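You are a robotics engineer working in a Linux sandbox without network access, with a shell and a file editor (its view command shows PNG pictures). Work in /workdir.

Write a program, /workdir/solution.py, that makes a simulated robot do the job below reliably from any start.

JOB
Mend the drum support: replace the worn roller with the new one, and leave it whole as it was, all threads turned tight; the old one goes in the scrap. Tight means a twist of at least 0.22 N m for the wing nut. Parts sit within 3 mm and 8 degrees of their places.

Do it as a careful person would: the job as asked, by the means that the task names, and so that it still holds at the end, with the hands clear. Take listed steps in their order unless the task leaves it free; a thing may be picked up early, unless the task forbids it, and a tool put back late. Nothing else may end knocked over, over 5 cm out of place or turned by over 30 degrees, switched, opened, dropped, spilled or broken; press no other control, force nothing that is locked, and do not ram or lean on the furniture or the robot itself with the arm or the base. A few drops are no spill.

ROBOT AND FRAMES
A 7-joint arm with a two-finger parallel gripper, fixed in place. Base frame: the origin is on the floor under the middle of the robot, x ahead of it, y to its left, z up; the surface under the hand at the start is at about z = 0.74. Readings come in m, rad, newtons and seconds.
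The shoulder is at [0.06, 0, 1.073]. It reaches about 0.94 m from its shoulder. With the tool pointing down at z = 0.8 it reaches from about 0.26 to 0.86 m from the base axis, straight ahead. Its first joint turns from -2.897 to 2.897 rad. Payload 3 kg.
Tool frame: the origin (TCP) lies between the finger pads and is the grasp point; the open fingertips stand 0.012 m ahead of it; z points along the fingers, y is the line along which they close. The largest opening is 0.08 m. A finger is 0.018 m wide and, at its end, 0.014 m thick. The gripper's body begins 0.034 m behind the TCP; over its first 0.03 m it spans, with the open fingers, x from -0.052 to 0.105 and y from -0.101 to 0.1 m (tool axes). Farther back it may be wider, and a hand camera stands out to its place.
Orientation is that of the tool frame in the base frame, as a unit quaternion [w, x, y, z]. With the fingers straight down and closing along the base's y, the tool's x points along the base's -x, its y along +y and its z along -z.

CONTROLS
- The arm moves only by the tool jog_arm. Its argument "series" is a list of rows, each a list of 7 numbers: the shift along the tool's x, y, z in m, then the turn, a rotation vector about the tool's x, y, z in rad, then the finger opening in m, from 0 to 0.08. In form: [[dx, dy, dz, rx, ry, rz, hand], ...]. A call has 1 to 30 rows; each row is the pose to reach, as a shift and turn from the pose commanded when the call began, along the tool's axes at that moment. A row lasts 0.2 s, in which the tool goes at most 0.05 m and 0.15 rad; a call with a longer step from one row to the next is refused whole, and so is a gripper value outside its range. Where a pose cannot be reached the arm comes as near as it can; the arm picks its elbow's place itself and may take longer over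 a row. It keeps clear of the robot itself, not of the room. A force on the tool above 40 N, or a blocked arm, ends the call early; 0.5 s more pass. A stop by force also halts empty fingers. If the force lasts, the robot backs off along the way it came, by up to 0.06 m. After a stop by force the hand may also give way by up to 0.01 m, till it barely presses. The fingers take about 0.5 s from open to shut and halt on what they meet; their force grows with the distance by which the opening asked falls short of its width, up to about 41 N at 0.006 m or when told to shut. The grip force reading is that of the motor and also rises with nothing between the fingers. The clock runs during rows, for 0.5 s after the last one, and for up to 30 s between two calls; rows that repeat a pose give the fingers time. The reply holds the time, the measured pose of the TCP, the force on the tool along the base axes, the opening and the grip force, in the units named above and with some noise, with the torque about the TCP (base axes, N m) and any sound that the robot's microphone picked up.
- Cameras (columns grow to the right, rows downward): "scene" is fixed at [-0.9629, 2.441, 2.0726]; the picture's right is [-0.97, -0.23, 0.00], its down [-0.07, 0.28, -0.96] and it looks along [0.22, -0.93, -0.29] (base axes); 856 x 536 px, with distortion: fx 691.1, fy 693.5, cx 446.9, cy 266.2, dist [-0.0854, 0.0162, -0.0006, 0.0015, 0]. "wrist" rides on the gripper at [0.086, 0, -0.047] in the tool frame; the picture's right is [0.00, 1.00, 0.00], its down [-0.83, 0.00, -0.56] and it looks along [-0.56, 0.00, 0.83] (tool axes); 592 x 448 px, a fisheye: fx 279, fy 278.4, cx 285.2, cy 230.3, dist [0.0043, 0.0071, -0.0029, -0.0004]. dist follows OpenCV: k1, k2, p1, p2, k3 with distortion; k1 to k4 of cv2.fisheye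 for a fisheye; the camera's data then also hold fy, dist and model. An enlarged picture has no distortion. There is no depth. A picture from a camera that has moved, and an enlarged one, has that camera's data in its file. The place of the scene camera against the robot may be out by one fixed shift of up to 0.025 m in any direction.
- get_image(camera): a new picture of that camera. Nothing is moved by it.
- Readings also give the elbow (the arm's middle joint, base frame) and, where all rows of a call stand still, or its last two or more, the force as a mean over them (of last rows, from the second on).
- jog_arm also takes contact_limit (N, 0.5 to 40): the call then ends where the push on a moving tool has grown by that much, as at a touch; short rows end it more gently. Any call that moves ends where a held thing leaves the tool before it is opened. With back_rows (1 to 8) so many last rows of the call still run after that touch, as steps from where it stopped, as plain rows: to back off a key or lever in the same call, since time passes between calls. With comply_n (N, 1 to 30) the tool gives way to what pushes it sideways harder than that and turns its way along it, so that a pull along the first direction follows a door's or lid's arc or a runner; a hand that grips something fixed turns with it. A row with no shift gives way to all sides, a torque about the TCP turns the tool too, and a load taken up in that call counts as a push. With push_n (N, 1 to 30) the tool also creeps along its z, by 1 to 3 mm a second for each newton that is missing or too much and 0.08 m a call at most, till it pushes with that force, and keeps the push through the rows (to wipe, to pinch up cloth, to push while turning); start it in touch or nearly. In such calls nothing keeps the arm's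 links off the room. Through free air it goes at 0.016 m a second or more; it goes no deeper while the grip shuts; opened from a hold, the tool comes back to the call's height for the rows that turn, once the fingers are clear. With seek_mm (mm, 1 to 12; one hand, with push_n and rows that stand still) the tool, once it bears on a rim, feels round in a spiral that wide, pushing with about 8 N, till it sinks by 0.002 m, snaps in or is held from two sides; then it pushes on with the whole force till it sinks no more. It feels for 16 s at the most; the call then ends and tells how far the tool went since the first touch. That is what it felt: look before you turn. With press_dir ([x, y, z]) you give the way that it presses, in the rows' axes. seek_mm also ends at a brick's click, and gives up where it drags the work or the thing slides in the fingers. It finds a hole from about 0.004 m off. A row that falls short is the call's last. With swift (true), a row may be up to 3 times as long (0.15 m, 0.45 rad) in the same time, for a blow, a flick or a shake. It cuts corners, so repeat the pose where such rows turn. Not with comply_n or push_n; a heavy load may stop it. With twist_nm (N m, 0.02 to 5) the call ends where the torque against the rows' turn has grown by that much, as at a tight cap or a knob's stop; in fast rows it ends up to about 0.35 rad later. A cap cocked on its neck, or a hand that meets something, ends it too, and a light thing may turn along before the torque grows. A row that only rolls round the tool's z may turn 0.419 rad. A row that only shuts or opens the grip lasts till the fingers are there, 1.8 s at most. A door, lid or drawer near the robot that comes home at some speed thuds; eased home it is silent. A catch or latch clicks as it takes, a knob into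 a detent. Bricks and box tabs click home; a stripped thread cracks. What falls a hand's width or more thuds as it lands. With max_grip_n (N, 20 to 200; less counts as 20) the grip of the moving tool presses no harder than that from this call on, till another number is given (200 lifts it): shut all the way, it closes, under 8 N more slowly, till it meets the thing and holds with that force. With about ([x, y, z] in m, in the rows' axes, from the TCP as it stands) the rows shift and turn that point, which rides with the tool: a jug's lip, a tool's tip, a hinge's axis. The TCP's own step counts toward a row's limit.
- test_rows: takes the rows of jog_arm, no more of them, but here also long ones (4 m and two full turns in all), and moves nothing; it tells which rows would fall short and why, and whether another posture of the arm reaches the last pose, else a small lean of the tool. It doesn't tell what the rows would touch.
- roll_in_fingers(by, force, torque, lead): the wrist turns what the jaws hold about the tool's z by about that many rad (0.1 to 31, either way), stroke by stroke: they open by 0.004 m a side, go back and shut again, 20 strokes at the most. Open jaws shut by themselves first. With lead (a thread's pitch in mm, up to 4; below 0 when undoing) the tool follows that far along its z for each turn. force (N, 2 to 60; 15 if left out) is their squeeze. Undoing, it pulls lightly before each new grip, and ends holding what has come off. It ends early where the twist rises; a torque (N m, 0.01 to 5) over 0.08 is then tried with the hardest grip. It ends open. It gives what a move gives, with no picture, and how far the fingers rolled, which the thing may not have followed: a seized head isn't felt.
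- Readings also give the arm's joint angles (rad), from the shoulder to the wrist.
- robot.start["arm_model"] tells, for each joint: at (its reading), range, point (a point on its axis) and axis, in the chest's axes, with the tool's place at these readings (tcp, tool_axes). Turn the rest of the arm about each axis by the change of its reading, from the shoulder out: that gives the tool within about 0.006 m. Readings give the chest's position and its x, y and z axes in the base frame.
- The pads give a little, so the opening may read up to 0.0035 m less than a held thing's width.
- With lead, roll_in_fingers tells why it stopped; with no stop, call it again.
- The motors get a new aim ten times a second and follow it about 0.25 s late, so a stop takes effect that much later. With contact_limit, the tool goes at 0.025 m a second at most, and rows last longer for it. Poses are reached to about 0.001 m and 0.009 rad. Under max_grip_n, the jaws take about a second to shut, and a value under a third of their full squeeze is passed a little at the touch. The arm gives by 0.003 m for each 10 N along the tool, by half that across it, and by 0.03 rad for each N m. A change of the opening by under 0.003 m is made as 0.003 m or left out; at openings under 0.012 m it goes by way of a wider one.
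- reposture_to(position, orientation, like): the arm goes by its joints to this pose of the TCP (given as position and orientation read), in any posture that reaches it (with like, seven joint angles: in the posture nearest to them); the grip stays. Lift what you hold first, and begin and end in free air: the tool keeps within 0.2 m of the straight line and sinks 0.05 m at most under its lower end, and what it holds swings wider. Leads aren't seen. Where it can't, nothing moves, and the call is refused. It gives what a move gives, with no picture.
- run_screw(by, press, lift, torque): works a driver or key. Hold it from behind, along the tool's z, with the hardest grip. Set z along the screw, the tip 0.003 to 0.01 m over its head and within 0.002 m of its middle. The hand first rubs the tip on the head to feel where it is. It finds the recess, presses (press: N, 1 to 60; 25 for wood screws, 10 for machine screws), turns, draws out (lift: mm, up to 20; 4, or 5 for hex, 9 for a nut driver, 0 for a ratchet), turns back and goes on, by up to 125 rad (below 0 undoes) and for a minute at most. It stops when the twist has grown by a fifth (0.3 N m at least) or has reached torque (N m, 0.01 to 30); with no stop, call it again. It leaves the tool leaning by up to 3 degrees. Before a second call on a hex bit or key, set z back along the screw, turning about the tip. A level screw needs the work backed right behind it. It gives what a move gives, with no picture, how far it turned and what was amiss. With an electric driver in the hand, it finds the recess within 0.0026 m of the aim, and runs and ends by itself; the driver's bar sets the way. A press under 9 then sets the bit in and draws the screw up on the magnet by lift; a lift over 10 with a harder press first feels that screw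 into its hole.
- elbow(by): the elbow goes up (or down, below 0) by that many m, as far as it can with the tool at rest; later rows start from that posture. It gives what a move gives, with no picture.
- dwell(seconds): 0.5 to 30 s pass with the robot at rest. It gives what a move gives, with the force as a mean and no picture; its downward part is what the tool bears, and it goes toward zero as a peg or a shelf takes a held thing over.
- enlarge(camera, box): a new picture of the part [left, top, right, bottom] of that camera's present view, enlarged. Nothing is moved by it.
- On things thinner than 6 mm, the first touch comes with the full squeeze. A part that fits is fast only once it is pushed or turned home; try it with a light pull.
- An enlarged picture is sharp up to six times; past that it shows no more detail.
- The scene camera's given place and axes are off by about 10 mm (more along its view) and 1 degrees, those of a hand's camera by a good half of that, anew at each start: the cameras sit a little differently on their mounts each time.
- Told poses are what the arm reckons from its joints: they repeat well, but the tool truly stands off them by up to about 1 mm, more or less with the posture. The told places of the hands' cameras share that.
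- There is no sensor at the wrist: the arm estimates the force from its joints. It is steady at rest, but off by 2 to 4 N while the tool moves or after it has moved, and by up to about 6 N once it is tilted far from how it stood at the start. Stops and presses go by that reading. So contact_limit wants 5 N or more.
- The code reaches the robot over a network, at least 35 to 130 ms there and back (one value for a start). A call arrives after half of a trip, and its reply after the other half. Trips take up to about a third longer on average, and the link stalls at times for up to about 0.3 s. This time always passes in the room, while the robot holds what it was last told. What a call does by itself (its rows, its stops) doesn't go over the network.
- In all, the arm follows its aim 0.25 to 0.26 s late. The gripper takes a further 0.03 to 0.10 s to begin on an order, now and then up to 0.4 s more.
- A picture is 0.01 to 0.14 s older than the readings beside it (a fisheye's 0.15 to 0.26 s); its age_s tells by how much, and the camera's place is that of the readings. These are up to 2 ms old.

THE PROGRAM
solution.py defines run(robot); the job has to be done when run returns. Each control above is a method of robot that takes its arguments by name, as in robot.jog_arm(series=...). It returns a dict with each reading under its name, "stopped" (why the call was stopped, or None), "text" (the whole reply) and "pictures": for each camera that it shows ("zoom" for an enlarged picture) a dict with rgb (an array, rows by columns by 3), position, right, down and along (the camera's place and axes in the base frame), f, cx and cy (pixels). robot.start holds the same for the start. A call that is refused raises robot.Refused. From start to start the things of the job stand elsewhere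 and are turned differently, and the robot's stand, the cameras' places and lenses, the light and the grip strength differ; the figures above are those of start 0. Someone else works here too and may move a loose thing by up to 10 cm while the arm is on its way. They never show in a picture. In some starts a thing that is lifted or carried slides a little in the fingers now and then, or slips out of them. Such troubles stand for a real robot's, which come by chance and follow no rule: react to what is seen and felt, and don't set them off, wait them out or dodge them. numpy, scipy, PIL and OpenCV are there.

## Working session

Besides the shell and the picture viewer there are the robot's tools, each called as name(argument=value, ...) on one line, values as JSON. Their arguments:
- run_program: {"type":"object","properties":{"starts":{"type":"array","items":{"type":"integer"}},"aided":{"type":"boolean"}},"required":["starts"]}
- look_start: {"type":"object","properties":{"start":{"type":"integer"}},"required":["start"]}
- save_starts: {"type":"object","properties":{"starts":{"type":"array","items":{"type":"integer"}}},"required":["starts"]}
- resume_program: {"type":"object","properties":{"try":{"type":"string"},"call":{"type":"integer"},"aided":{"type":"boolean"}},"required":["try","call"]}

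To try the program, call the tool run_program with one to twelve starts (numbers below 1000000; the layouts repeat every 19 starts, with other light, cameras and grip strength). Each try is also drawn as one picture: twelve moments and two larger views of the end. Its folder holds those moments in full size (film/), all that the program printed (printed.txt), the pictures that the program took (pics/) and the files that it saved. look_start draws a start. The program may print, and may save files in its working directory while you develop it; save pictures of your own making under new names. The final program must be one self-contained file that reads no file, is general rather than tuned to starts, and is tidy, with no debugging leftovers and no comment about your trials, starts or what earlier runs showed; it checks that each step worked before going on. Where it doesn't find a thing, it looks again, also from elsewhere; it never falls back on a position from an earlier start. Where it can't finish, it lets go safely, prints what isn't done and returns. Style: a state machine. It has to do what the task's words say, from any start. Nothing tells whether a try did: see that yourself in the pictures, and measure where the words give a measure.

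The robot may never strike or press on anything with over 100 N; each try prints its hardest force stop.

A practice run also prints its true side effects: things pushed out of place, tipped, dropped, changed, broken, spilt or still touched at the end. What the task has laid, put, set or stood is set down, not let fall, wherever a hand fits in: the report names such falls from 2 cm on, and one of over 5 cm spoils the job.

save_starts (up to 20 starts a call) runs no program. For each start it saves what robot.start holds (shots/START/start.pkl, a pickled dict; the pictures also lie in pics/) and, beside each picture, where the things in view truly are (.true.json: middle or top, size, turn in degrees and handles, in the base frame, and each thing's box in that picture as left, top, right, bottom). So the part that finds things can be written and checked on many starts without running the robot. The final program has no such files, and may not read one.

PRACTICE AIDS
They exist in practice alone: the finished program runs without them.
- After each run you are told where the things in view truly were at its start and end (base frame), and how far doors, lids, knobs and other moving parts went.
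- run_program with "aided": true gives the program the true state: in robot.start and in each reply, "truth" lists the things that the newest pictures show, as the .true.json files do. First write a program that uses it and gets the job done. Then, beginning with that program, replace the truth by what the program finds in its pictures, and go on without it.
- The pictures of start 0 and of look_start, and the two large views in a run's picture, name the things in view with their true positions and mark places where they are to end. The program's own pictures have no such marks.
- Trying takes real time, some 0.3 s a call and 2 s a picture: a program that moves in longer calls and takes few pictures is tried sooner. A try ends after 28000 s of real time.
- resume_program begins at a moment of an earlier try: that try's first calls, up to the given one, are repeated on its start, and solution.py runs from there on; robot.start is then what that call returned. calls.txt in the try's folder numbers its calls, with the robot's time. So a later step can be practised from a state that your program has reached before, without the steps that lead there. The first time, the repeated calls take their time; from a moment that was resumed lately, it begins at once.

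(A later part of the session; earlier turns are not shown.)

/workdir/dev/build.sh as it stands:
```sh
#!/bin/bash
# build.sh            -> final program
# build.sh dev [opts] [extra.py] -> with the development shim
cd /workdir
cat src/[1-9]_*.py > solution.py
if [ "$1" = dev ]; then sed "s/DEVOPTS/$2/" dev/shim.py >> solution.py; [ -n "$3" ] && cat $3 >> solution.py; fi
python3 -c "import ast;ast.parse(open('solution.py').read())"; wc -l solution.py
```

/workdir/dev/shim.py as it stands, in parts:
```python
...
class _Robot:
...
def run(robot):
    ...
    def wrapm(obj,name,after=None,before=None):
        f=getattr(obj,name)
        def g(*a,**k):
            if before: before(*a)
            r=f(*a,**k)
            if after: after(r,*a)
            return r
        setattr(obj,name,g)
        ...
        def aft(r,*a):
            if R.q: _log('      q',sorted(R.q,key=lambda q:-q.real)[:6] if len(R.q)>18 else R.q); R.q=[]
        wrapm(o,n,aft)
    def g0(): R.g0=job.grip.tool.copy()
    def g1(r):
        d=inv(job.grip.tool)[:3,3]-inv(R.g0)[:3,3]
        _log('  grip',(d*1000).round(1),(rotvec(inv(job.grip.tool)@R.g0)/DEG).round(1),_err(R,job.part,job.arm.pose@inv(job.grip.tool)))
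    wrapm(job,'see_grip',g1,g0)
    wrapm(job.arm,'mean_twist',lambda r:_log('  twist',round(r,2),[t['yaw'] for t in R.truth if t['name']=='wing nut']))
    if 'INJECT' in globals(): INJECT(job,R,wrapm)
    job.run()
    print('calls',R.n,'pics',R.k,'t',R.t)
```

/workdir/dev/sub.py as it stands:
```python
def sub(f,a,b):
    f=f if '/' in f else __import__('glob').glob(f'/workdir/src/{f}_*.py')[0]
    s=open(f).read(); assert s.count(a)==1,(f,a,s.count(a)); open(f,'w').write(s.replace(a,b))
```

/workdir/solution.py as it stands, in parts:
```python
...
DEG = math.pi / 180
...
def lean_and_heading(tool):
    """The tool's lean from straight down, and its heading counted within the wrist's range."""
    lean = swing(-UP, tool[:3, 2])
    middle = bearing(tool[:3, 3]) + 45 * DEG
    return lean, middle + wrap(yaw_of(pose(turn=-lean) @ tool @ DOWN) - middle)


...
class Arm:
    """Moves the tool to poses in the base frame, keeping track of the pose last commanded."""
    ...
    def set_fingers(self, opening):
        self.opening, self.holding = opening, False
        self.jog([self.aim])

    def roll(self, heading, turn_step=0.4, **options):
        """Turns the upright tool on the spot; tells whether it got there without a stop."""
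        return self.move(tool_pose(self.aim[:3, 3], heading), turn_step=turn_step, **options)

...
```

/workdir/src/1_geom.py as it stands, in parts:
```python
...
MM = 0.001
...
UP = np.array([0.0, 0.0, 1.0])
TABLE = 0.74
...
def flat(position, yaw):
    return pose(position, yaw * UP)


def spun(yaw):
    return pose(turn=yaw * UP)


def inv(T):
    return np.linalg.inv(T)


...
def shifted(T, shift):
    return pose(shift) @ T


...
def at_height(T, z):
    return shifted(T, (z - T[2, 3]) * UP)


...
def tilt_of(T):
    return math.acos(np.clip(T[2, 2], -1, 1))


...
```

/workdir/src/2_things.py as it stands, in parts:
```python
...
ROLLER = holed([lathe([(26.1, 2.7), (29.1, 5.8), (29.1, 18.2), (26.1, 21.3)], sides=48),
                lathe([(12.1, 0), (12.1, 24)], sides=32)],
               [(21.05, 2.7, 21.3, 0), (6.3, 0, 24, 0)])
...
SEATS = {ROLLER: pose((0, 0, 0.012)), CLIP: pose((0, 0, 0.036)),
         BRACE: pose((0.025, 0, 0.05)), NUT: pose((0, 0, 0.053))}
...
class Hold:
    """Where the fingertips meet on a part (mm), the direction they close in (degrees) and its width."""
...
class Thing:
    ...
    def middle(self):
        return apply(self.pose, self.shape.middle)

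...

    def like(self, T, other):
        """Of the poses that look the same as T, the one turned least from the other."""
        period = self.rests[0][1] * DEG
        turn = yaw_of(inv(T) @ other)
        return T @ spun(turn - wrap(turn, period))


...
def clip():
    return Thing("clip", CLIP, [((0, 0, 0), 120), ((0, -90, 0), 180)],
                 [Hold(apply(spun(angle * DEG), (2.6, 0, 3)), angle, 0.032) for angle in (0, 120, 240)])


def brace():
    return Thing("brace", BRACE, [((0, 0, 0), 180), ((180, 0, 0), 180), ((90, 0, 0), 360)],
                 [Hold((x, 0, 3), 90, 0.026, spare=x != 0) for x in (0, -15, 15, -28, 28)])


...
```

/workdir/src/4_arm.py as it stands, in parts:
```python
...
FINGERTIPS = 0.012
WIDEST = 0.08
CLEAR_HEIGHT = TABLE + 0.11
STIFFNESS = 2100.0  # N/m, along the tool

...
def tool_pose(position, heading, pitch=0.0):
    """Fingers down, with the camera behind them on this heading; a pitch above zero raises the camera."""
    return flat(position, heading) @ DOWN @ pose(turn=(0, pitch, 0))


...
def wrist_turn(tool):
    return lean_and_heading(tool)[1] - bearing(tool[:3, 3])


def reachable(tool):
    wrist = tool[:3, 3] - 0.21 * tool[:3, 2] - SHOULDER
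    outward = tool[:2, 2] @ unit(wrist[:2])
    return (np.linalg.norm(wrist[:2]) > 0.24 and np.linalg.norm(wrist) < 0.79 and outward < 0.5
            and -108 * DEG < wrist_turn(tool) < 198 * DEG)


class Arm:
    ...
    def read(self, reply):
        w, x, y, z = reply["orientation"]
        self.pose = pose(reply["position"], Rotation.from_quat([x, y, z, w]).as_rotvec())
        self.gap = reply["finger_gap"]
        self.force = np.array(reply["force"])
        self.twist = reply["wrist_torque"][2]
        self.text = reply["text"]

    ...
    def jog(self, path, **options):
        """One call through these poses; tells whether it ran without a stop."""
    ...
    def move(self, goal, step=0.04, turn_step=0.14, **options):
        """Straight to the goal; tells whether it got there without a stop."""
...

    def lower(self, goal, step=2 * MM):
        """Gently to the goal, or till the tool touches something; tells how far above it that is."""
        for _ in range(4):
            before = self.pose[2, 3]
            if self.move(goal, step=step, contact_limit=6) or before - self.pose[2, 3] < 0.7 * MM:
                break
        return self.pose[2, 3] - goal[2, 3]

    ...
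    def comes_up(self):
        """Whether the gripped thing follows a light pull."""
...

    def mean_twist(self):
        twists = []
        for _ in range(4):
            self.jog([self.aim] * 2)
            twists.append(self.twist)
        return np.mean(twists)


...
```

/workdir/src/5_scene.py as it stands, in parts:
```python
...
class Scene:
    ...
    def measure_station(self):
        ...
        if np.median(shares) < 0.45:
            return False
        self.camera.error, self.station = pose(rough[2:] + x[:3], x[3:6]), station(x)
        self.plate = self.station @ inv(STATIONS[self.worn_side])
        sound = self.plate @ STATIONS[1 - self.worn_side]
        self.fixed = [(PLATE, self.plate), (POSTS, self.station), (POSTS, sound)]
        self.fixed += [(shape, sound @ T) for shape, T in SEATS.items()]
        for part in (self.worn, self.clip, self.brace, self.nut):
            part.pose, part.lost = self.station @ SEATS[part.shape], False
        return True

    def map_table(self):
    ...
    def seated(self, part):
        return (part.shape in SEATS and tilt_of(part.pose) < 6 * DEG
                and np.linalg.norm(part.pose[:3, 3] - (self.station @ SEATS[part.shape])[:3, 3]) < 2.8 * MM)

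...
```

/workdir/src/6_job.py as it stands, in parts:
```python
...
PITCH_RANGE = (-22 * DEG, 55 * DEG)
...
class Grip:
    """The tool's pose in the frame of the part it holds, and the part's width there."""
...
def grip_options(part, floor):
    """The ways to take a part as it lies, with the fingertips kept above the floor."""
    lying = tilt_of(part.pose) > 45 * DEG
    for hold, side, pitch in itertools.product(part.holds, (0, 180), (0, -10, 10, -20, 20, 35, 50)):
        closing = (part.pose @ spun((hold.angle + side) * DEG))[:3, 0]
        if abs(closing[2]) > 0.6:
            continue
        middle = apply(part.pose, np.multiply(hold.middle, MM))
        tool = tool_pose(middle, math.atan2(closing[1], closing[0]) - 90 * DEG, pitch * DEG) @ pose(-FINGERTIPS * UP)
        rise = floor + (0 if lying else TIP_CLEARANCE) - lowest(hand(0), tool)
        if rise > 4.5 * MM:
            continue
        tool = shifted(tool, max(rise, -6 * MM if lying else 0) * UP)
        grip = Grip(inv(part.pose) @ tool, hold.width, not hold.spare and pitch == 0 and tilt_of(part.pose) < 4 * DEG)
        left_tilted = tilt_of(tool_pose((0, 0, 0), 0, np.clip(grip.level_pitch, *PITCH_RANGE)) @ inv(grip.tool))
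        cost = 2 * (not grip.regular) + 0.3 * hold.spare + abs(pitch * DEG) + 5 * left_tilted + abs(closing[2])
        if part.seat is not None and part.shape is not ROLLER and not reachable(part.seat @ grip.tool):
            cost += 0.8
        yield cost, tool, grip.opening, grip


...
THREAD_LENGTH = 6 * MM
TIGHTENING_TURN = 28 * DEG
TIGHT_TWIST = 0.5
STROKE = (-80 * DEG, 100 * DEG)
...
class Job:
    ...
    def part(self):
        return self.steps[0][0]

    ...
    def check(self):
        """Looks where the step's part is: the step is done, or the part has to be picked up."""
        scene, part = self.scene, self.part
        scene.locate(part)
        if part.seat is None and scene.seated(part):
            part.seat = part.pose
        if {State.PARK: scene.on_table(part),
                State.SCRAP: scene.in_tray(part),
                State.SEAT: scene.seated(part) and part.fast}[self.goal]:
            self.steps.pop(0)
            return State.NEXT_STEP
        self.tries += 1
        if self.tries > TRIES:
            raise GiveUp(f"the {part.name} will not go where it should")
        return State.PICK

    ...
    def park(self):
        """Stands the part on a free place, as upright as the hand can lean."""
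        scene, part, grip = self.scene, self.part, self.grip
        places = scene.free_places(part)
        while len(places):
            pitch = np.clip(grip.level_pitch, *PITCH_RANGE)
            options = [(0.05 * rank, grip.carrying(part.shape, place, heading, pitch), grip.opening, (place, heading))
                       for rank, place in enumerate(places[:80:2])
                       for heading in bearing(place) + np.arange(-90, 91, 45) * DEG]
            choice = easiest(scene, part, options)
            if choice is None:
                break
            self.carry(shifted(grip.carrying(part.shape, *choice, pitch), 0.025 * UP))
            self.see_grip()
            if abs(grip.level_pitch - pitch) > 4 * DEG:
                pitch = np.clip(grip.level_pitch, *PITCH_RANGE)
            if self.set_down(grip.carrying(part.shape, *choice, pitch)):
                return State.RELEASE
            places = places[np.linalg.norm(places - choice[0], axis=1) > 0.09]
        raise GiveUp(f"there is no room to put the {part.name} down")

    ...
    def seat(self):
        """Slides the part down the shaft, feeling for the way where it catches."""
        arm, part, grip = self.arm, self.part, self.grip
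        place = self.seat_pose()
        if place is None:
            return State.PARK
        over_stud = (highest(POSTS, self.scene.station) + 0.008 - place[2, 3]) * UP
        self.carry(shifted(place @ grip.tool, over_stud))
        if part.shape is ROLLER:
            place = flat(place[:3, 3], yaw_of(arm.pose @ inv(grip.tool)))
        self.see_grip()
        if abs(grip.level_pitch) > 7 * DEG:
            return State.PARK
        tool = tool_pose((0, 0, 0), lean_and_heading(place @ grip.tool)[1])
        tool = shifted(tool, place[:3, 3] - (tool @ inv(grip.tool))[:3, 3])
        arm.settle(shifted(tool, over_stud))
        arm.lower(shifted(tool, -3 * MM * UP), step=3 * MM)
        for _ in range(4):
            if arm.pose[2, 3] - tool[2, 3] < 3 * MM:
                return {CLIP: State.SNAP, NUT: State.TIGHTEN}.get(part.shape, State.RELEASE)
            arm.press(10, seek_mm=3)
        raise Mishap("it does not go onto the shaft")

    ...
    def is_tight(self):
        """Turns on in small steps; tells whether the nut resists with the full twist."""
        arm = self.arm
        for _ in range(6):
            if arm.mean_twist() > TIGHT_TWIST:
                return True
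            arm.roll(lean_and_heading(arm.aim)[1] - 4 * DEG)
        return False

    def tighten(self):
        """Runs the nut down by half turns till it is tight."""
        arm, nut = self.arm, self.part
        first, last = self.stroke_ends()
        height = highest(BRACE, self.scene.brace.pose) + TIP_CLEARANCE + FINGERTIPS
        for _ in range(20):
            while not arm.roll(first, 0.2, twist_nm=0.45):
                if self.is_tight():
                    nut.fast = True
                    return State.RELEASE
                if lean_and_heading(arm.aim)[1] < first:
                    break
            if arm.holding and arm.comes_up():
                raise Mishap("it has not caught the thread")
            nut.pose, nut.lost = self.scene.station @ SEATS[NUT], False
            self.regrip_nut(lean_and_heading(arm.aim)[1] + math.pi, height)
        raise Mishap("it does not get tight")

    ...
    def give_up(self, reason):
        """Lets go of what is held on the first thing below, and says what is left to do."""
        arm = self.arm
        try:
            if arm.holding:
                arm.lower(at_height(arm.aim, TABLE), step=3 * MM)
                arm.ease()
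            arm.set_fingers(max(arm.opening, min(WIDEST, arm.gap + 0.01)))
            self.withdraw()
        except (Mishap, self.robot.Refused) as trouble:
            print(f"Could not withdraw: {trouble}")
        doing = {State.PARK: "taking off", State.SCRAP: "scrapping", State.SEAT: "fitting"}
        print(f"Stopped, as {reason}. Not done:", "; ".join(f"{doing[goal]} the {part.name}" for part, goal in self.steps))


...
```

```bash
cd /workdir; grep -n "seat_brace" runs/015_start13/trace.txt | head -3; awk '/next_step_brace/{n++} n==2' runs/015_start13/trace.txt | cut -c1-170 | head -50; echo; grep -B6 -A6 "40" runs/015_start4/trace.txt | grep -B4 -A4 "above\|force on the tool r\|stopped in row.*exce" | cut -c1-190 | head -20; grep "stopped" runs/015_start4/trace.txt | grep -v "changed by\|grew" | cut -c1-200
```

```text
218:seat_brace call 314 t449.4 p[0.6092 0.3561 0.7755] gap0.025 push-1.0
239:seat_brace call 337 t479.9 p[0.5687 0.3978 0.7751] gap0.0253 push0.4
260:seat_brace call 361 t508.9 p[0.5684 0.3974 0.775 ] gap0.025 push-0.8
next_step_brace call 301 t427.3 p[0.622  0.523  0.8595] gap0.0425 push-0.7
check_brace call 301 t427.3 p[0.622  0.523  0.8595] gap0.0425 push-0.7
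      pic 52 call 304
    match 0.015 ['brace [0.6088 0.3566 0.7448] yaw-12 tilt0.2 err[-0.2  0.6 -0.2] dyaw0.0 ttilt0', 'brace [0.5991 0.3595 0.7429] yaw-12 tilt6.0 err[-9.9  3.5 -2.1] dyaw0.
      q [(0.89-0.01j), (0.63-0.01j), 0.53, 0.28, 0.27]
      pic 53 call 306
  confirm brace [0.6088 0.3566 0.7451] yaw-12 tilt0.2 err[-0.2  0.6  0.1] dyaw0.1 ttilt0
      q [0.86]
pick_brace call 306 t435.5 p[0.6047 0.3617 0.8502] gap0.0425 push-0.1
      pic 54 call 309
    match 0.006 ['brace [0.6093 0.3563 0.7448] yaw-12 tilt0.1 err[ 0.3  0.3 -0.2] dyaw0.1 ttilt0']
      q [(0.91-0.01j)]
      #312 {'contact_limit': 6} p[0.6095, 0.3566, 0.756] F[0.0, 0.3, 0.1] T0.04 gap0.0465  [] 
lift_brace call 313 t447.5 p[0.6095 0.3565 0.756 ] gap0.025 push-0.3
seat_brace call 314 t449.4 p[0.6092 0.3561 0.7755] gap0.025 push-1.0
park_brace call 314 t449.4 p[0.6092 0.3561 0.7755] gap0.025 push-1.0
      pic 55 call 318
      q [0.83, 0.82, 0.5]
  grip [ 0.3 -0.2  0.5] [-0.3  0.4 -0.4] brace [0.568  0.3961 0.7691] yaw83 tilt0.9 err[-1.   1.1  0.1] dyaw0.2 ttilt0
      #321 {'contact_limit': 6} p[0.5687, 0.3981, 0.7561] F[-0.1, -0.2, 0.5] T0.14 gap0.025 stopped in row 9: the force on the tool changed by [] 
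      #322 {'contact_limit': 6} p[0.5686, 0.3972, 0.7563] F[0.1, -0.4, 1.4] T0.14 gap0.025 stopped in row 4: the force on the tool changed by [] 
release_brace call 322 t460.1 p[0.5686 0.3972 0.7563] gap0.025 push1.9
check_brace call 324 t462.2 p[0.5678 0.3976 0.7859] gap0.036 push0.3
      pic 56 call 327
    match 0.015 ['brace [0.5685 0.3969 0.7453] yaw83 tilt0.3 err[-0.5  0.9  0.3] dyaw0.1 ttilt0', 'brace [0.5679 0.3968 0.7444] yaw-98 tilt4.2 err[-1.1  0.8 -0.6] dyaw-1.
      q [(0.9-0.01j), (0.57-0.01j), 0.43, 0.38, 0.33]
      pic 57 call 330
  confirm brace [0.5683 0.3969 0.7458] yaw83 tilt0.6 err[-0.7  0.9  0.8] dyaw0.1 ttilt0
      q [0.88]
pick_brace call 330 t469.4 p[0.5633 0.402  0.8496] gap0.036 push1.1
      pic 58 call 333
    match 0.006 ['brace [0.5684 0.3974 0.7449] yaw83 tilt0.2 err[-0.6  1.4 -0.1] dyaw0.2 ttilt0']
      q [(0.89-0.01j)]
      #335 {'contact_limit': 6} p[0.5686, 0.3972, 0.7551] F[0.4, 0.6, -1.3] T0.01 gap0.046  [] 
lift_brace call 336 t477.9 p[0.5685 0.3973 0.7552] gap0.0253 push-0.8
seat_brace call 337 t479.9 p[0.5687 0.3978 0.7751] gap0.0253 push0.4
park_brace call 337 t479.9 p[0.5687 0.3978 0.7751] gap0.0253 push0.4
      pic 59 call 341
      q [0.82, 0.58, 0.52]
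  grip [ 0.3 -0.2 -0.6] [ 0.  -0.   0.2] brace [0.5683 0.3969 0.7705] yaw83 tilt0.6 err[-0.7  0.9  0.5] dyaw-0.1 ttilt0
      #343 {'contact_limit': 6} p[0.5689, 0.3976, 0.755] F[-0.2, 0.2, 0.0] T0.14 gap0.0253 stopped in row 9: the force on the tool changed by [] 
      #344 {'contact_limit': 6} p[0.5691, 0.3978, 0.7551] F[-0.9, -0.6, 0.5] T0.15 gap0.0253 stopped in row 3: the force on the tool changed by [] 
release_brace call 344 t487.5 p[0.5691 0.3978 0.7551] gap0.0253 push0.4
check_brace call 346 t489.6 p[0.5681 0.3969 0.7847] gap0.0362 push0.4
      pic 60 call 350
    match 0.015 ['brace [0.5688 0.397  0.7452] yaw83 tilt0.2 err[-0.2  1.   0.2] dyaw-0.1 ttilt0', 'brace [0.5681 0.3971 0.7446] yaw-99 tilt3.0 err[-0.9  1.1 -0.4] dyaw-1
      q [(0.9-0.01j), (0.6-0.01j), 0.26, 0.3, 0.37]
      pic 61 call 353
  confirm brace [0.5687 0.3971 0.7457] yaw83 tilt0.4 err[-0.3  1.1  0.7] dyaw-0.1 ttilt0
      q [0.87]

      #244 {'contact_limit': 6} p[0.61, -0.1299, 0.7813] F[0.6, 0.4, -1.1] T0.12 gap0.0568 stopped in row 21: the force on the tool changed b [] 
      #275 {'contact_limit': 6} p[0.6096, -0.1321, 0.8038] F[-0.4, 0.4, -0.1] T-0.02 gap0.0306 stopped in row 11: the force on the tool changed b [] 
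      #277 {'push_n': 10, 'seek_mm': 3} p[0.6096, -0.1324, 0.792] F[-2.3, -2.1, 1.8] T-0.06 gap0.0306 stopped in row 12: it sank and bears again, or is  [] 
      #308 {'contact_limit': 6} p[0.6361, -0.1292, 0.8055] F[-0.6, 0.1, -0.1] T-0.03 gap0.0253 stopped in row 9: the force on the tool passed its [] 
```

```bash
cd /workdir && for s in 1 4 5 9 12; do echo == $s; grep -A100 "^tighten" runs/015_start$s/trace.txt | grep "twist \|grew" | cut -c1-110; grep -c "twist_nm" runs/015_start$s/trace.txt; done
```

```text
== 1
      #398 {'twist_nm': 0.45} p[0.66, -0.1305, 0.8148] F[1.4, 0.7, 1.7] T0.06 gap0.011 stopped in row 16: the 
  twist 0.1 [-90.0, 117.0]
  twist 0.2 [-90.0, 116.0]
  twist 0.27 [-90.0, 113.0]
  twist 0.32 [-90.0, 109.0]
  twist 0.39 [-90.0, 105.0]
  twist 0.44 [-90.0, 101.0]
      #434 {'twist_nm': 0.45} p[0.6601, -0.1305, 0.8147] F[-0.2, 0.4, 0.6] T0.25 gap0.0112 stopped in row 3: t
  twist 0.31 [-90.0, 75.0]
  twist 0.55 [-90.0, 74.0]
13
== 4
      #398 {'twist_nm': 0.45} p[0.6101, -0.1304, 0.8138] F[-0.8, -0.1, 2.5] T0.04 gap0.011 stopped in row 2: t
  twist 0.02 [-90.0, 98.0]
  twist -0.0 [-90.0, 98.0]
  twist 0.19 [-90.0, 97.0]
  twist 0.43 [-90.0, 95.0]
  twist 0.3 [-90.0, 91.0]
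  twist 0.36 [-90.0, 87.0]
      #429 {'twist_nm': 0.45} p[0.6102, -0.13, 0.814] F[-2.2, 0.7, 0.2] T0.73 gap0.0125 stopped in row 3: the 
  twist 0.65 [-90.0, 62.0]
14
== 5
      #427 {'twist_nm': 0.45} p[0.6099, -0.1294, 0.8142] F[0.7, 0.3, -1.1] T0.0 gap0.0109 stopped in row 3: th
  twist -0.02 [-90.0, -88.0]
  twist 0.18 [-90.0, -88.0]
  twist 0.42 [-90.0, -89.0]
  twist 0.59 [-90.0, -92.0]
13
== 9
      #382 {'twist_nm': 0.45} p[0.5933, 0.4107, 0.8137] F[-0.5, 0.1, -1.6] T0.06 gap0.0116 stopped in row 16: 
  twist 0.06 [-45.0, 137.0]
  twist 0.0 [-45.0, 133.0]
  twist -0.1 [-45.0, 129.0]
  twist -0.13 [-45.0, 125.0]
  twist 0.0 [-45.0, 121.0]
  twist -0.3 [-45.0, 117.0]
      #437 {'twist_nm': 0.45} p[0.5943, 0.4099, 0.815] F[1.5, -0.3, 0.7] T-0.16 gap0.0109 stopped in row 3: th
  twist -0.19 [-45.0, 139.0]
  twist 0.2 [-45.0, 138.0]
  twist 0.25 [-45.0, 136.0]
  twist 0.14 [-45.0, 133.0]
  twist 0.27 [-45.0, 129.0]
  twist 0.29 [-45.0, 125.0]
      #468 {'twist_nm': 0.45} p[0.5941, 0.4101, 0.8152] F[0.6, -1.5, 0.0] T0.07 gap0.0109 stopped in row 3: th
  twist 0.11 [-45.0, 104.0]
  twist 0.47 [-45.0, 103.0]
  twist 0.62 [-45.0, 100.0]
14
== 12
      #410 {'twist_nm': 0.45} p[0.5584, 0.4454, 0.8142] F[1.2, 0.5, -0.7] T-0.05 gap0.0111 stopped in row 3: t
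  twist 0.01 [-45.0, 143.0]
  twist 0.18 [-45.0, 142.0]
  twist 0.24 [-45.0, 138.0]
  twist 0.26 [-45.0, 135.0]
  twist 0.45 [-45.0, 131.0]
  twist 0.52 [-45.0, 127.0]
13
```

```bash
cd /workdir && grep -n "twist_nm" runs/015_start9/trace.txt | tail -3 | cut -c1-120; sed -n '434,438p' runs/015_start9/calls.txt | cut -c1-150; cat src/[1-5]_*.py > solution.py; cat >> solution.py <<'E'
def run(robot):
    arm=Arm(robot); arm.opening=0
    def tw(n=5):
        r=[]
        for _ in range(n):
            rep=robot.jog_arm(series=[[0,0,0,0,0,0,arm.opening]]*2); r.append(rep['wrist_torque'][2])
        return np.mean(r),np.std(r),[t['yaw'] for t in rep['truth'] if t['name']=='wing nut'][-1],rep['finger_gap']
    for k in range(12):
        arm.roll(lean_and_heading(arm.aim)[1]-7*DEG)
        a=tw(); arm.set_fingers(0.02); b=tw(); arm.set_fingers(0); c=tw(2)
        print(k,'load %.2f sd %.2f yaw %s gap %s'%a,'| free %.2f sd %.2f yaw %s'%b[:3],'| diff %.2f'%(a[0]-b[0]),'| shut %.2f yaw %s'%(c[0],c[2]), re.findall('heard.*',arm.text))
import re
E
```

```text
263:      #433 {'twist_nm': 0.45} p[0.5941, 0.4103, 0.8146] F[2.0, -0.9, -2.0] T0.22 gap0.0109  [] 
264:      #437 {'twist_nm': 0.45} p[0.5943, 0.4099, 0.815] F[1.5, -0.3, 0.7] T-0.16 gap0.0109 stopped in row 3: the torq
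271:      #468 {'twist_nm': 0.45} p[0.5941, 0.4101, 0.8152] F[0.6, -1.5, 0.0] T0.07 gap0.0109 stopped in row 3: the torq
434 624.0 s jog_arm
435 626.1 s jog_arm
436 627.1 s jog_arm
437 628.2 s jog_arm
438 629.2 s jog_arm
```

resume_program(try="015_start9", call=436, aided=true)

```text
start 9: the program ran to its end; ended at 797 s after 180 calls; force stops 0; side effects: dr nut b is still touched; picture: runs/016_start9/film.png
truly, at the start (base frame, m): roller middle [0.481, 0.523, 0.764], turned -45.0 degrees; shaft brace middle [0.498, 0.541, 0.795], turned -45.0 degrees; roller middle [0.651, 0.249, 0.752], turned 122.0 degrees; shaft brace middle [0.612, 0.428, 0.795], turned -45.0 degrees; triangle clip middle [0.483, 0.525, 0.78], turned -45.0 degrees; wing nut middle [0.481, 0.523, 0.805], turned -45.0 degrees; triangle clip middle [0.596, 0.412, 0.78], turned -45.0 degrees; wing nut middle [0.594, 0.41, 0.805], turned -45.0 degrees; worn roller middle [0.594, 0.41, 0.764], turned -45.0 degrees; scrap top [0.339, 0.665, 0.744], turned -45.0 degrees
truly, at the end (base frame, m): roller middle [0.481, 0.523, 0.764], turned -45.0 degrees; shaft brace middle [0.498, 0.541, 0.795], turned -45.0 degrees; roller middle [0.593, 0.41, 0.764], turned 139.0 degrees; shaft brace middle [0.612, 0.427, 0.795], turned -45.0 degrees; triangle clip middle [0.483, 0.525, 0.78], turned -45.0 degrees; wing nut middle [0.481, 0.523, 0.805], turned -45.0 degrees; triangle clip middle [0.596, 0.412, 0.78], turned -45.0 degrees; wing nut middle [0.594, 0.41, 0.805], turned 87.0 degrees; worn roller middle [0.339, 0.662, 0.756], turned -30.0 degrees; scrap top [0.339, 0.665, 0.744], turned -45.0 degrees; leaflet middle [0.745, 0.646, 0.873], turned -45.0 degrees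; scrap tray middle [0.339, 0.665, 0.754], turned -45.0 degrees
0 load 0.02 sd 0.05 yaw 154.0 gap 0.0112 | free -0.38 sd 0.01 yaw 154.0 | diff 0.40 | shut -0.18 yaw 154.0 []
1 load 0.08 sd 0.05 yaw 148.0 gap 0.0112 | free -0.22 sd 0.01 yaw 147.0 | diff 0.31 | shut 0.05 yaw 147.0 []
2 load 0.15 sd 0.04 yaw 141.0 gap 0.0112 | free -0.02 sd 0.01 yaw 141.0 | diff 0.17 | shut 0.24 yaw 141.0 []
3 load 0.34 sd 0.05 yaw 135.0 gap 0.0112 | free -0.09 sd 0.01 yaw 135.0 | diff 0.43 | shut 0.21 yaw 134.0 []
4 load 0.40 sd 0.09 yaw 128.0 gap 0.0116 | free -0.15 sd 0.02 yaw 128.0 | diff 0.55 | shut 0.18 yaw 127.0 []
5 load 0.29 sd 0.05 yaw 121.0 gap 0.0116 | free -0.14 sd 0.01 yaw 121.0 | diff 0.43 | shut 0.18 yaw 121.0 []
6 load 0.49 sd 0.08 yaw 115.0 gap 0.0116 | free -0.23 sd 0.01 yaw 115.0 | diff 0.72 | shut 0.38 yaw 114.0 []
7 load 0.52 sd 0.08 yaw 109.0 gap 0.0119 | free -0.30 sd 0.01 yaw 109.0 | diff 0.81 | shut 0.33 yaw 108.0 []
8 load 0.57 sd 0.03 yaw 104.0 gap 0.0126 | free -0.30 sd 0.00 yaw 104.0 | diff 0.87 | shut 0.53 yaw 103.0 []
9 load 0.68 sd 0.05 yaw 99.0 gap 0.0136 | free -0.04 sd 0.01 yaw 99.0 | diff 0.72 | shut 0.73 yaw 97.0 []
10 load 0.86 sd 0.02 yaw 94.0 gap 0.0139 | free -0.22 sd 0.00 yaw 93.0 | diff 1.09 | shut 0.56 yaw 92.0 []
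11 load 0.75 sd 0.02 yaw 88.0 gap 0.015 | free -0.26 sd 0.01 yaw 88.0 | diff 1.01 | shut 0.70 yaw 87.0 []
```

```bash
cd /workdir && python3 - <<'E'
exec(open('dev/sub.py').read())
sub('4','''    def mean_twist(self):
        twists = []
        for _ in range(4):
            self.jog([self.aim] * 2)
            twists.append(self.twist)
        return np.mean(twists)
''','''    def resisting_twist(self):
        """The twist on the gripped thing: the reading, less that with the fingers open for a moment."""
        twists = []
        for _ in range(4):
            self.jog([self.aim] * 2)
            twists.append(self.twist)
        self.set_fingers(self.gap + 0.01)
        idle = self.twist
        self.set_fingers(0)
        return np.mean(twists) - idle
''')
sub('4','def lower(self, goal, step=2 * MM):','def lower(self, goal):')
sub('4','self.move(goal, step=step, contact_limit=6) or','self.move(goal, step=1.6 * MM, contact_limit=6) or')
sub('6','arm.lower(shifted(tool, -3 * MM * UP), step=3 * MM)','arm.lower(shifted(tool, -3 * MM * UP))')
sub('6','arm.lower(at_height(arm.aim, TABLE), step=3 * MM)','arm.lower(at_height(arm.aim, TABLE))')
sub('6','''        """Turns on in small steps; tells whether the nut resists with the full twist."""
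        arm = self.arm
        for _ in range(6):
            if arm.mean_twist() > TIGHT_TWIST:
                return True
            arm.roll(lean_and_heading(arm.aim)[1] - 4 * DEG)
        return False
''','''        """Turns on in small steps while the nut resists; tells whether it came to the full twist."""
        arm, twists = self.arm, []
        while wrist_turn(arm.aim) > WRIST_RANGE[0] + 6 * DEG:
            arm.roll(lean_and_heading(arm.aim)[1] - 6 * DEG)
            twists.append(arm.resisting_twist())
            if sum(twists[-2:]) / 2 > TIGHT_TWIST and len(twists) > 1:
                return True
            if len(twists) > 2 and max(twists[-2:]) < 0.15:
                break
        return False
''')
sub('6','TIGHT_TWIST = 0.5','TIGHT_TWIST = 0.42')
sub('6','''        for _ in range(20):
            while not arm.roll''','''        for stroke in range(20):
            while not arm.roll''')
sub('6','if arm.holding and arm.comes_up():','if stroke == 0 and arm.comes_up():')
sub('6','''            if stroke == 0 and arm.comes_up():
''','''            if stroke == 0 and arm.comes_up():
                arm.holding = True
''')
sub('4','and -108 * DEG < wrist_turn(tool) < 198 * DEG)','and WRIST_RANGE[0] < wrist_turn(tool) < WRIST_RANGE[1])')
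sub('4','WIDEST = 0.08\n','WIDEST = 0.08\nWRIST_RANGE = (-108 * DEG, 198 * DEG)\n')
sub('2','''[Hold((x, 0, 3), 90, 0.026, spare=x != 0) for x in (0, -15, 15, -28, 28)]''','''[Hold((x, 0, 3), 90, 0.026) for x in (0, -15, 15, -28, 28)]''')
sub('6','''        grip = Grip(inv(part.pose) @ tool, hold.width, not hold.spare and pitch == 0 and tilt_of(part.pose) < 4 * DEG)
        left_tilted = tilt_of(tool_pose((0, 0, 0), 0, np.clip(grip.level_pitch, *PITCH_RANGE)) @ inv(grip.tool))
        cost = 2 * (not grip.regular) + 0.3 * hold.spare + abs(pitch * DEG) + 5 * left_tilted + abs(closing[2])
        if part.seat is not None and part.shape is not ROLLER and not reachable(part.seat @ grip.tool):
            cost += 0.8
        yield cost, tool, grip.opening, grip
''','''        grip = Grip(inv(part.pose) @ tool, hold.width)
        at_seat = [reachable(T @ grip.tool) for T in part.seats()]
        grip.regular = any(at_seat) and not hold.spare and pitch == 0 and tilt_of(part.pose) < 4 * DEG
        left_tilted = tilt_of(tool_pose((0, 0, 0), 0, np.clip(grip.level_pitch, *PITCH_RANGE)) @ inv(grip.tool))
        cost = 2 * (not grip.regular) + 0.8 * (not at_seat[0] and part.shape is not ROLLER)
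        cost += 0.02 * math.hypot(*hold.middle[:2]) + abs(pitch * DEG) + abs(closing[2]) + 5 * left_tilted
        yield cost, tool, grip.opening, grip
''')
sub('2','''    def like(self, T, other):''','''    def seats(self):
        """The part's pose on the shaft, followed by the turned ones that look the same."""
        return [self.seat @ spun(turn * DEG) for turn in range(0, 360, max(15, self.rests[0][1]))]

    def like(self, T, other):''')
sub('5','''            part.pose, part.lost = self.station @ SEATS[part.shape], False
''','''            part.pose, part.lost = self.station @ SEATS[part.shape], False
        self.new.seat = self.worn.pose
''')
sub('6','''        if part.seat is None and scene.seated(part):
            part.seat = part.pose
''','''        if part.seat is None:
            part.seat = part.pose if scene.seated(part) else scene.station @ SEATS[part.shape]
''')
sub('5','''        self.new.seat = self.worn.pose
''','')
sub('6','''        scene, part, grip = self.scene, self.part, self.grip
        place = scene.station @ SEATS[part.shape] if part.seat is None else part.seat
        if part is scene.nut:
            place = place @ flat(THREAD_LENGTH * UP, TIGHTENING_TURN)
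        options = []
        for turn in range(0, 360, max(15, part.rests[0][1])):
            T = place @ spun(turn * DEG)
            tool = T @ grip.tool
            cost = 5 * (wrist_turn(tool) < 10 * DEG) if part is scene.nut else 2 * (turn > 0 and part is not scene.new)
            options.append((cost, tool, grip.opening, T))
''','''        scene, part, grip = self.scene, self.part, self.grip
        options = []
        for rank, T in enumerate(part.seats()):
            if part is scene.nut:
                T = T @ flat(THREAD_LENGTH * UP, TIGHTENING_TURN)
                cost = 5 * (wrist_turn(T @ grip.tool) < 10 * DEG)
            else:
                cost = 2 * (rank > 0 and part is not scene.new)
            options.append((cost, T @ grip.tool, grip.opening, T))
''')
s=open('dev/shim.py').read().replace("wrapm(job.arm,'mean_twist'","wrapm(job.arm,'resisting_twist'"); open('dev/shim.py','w').write(s)
E
dev/build.sh dev ""
```

```text
1467 solution.py
```

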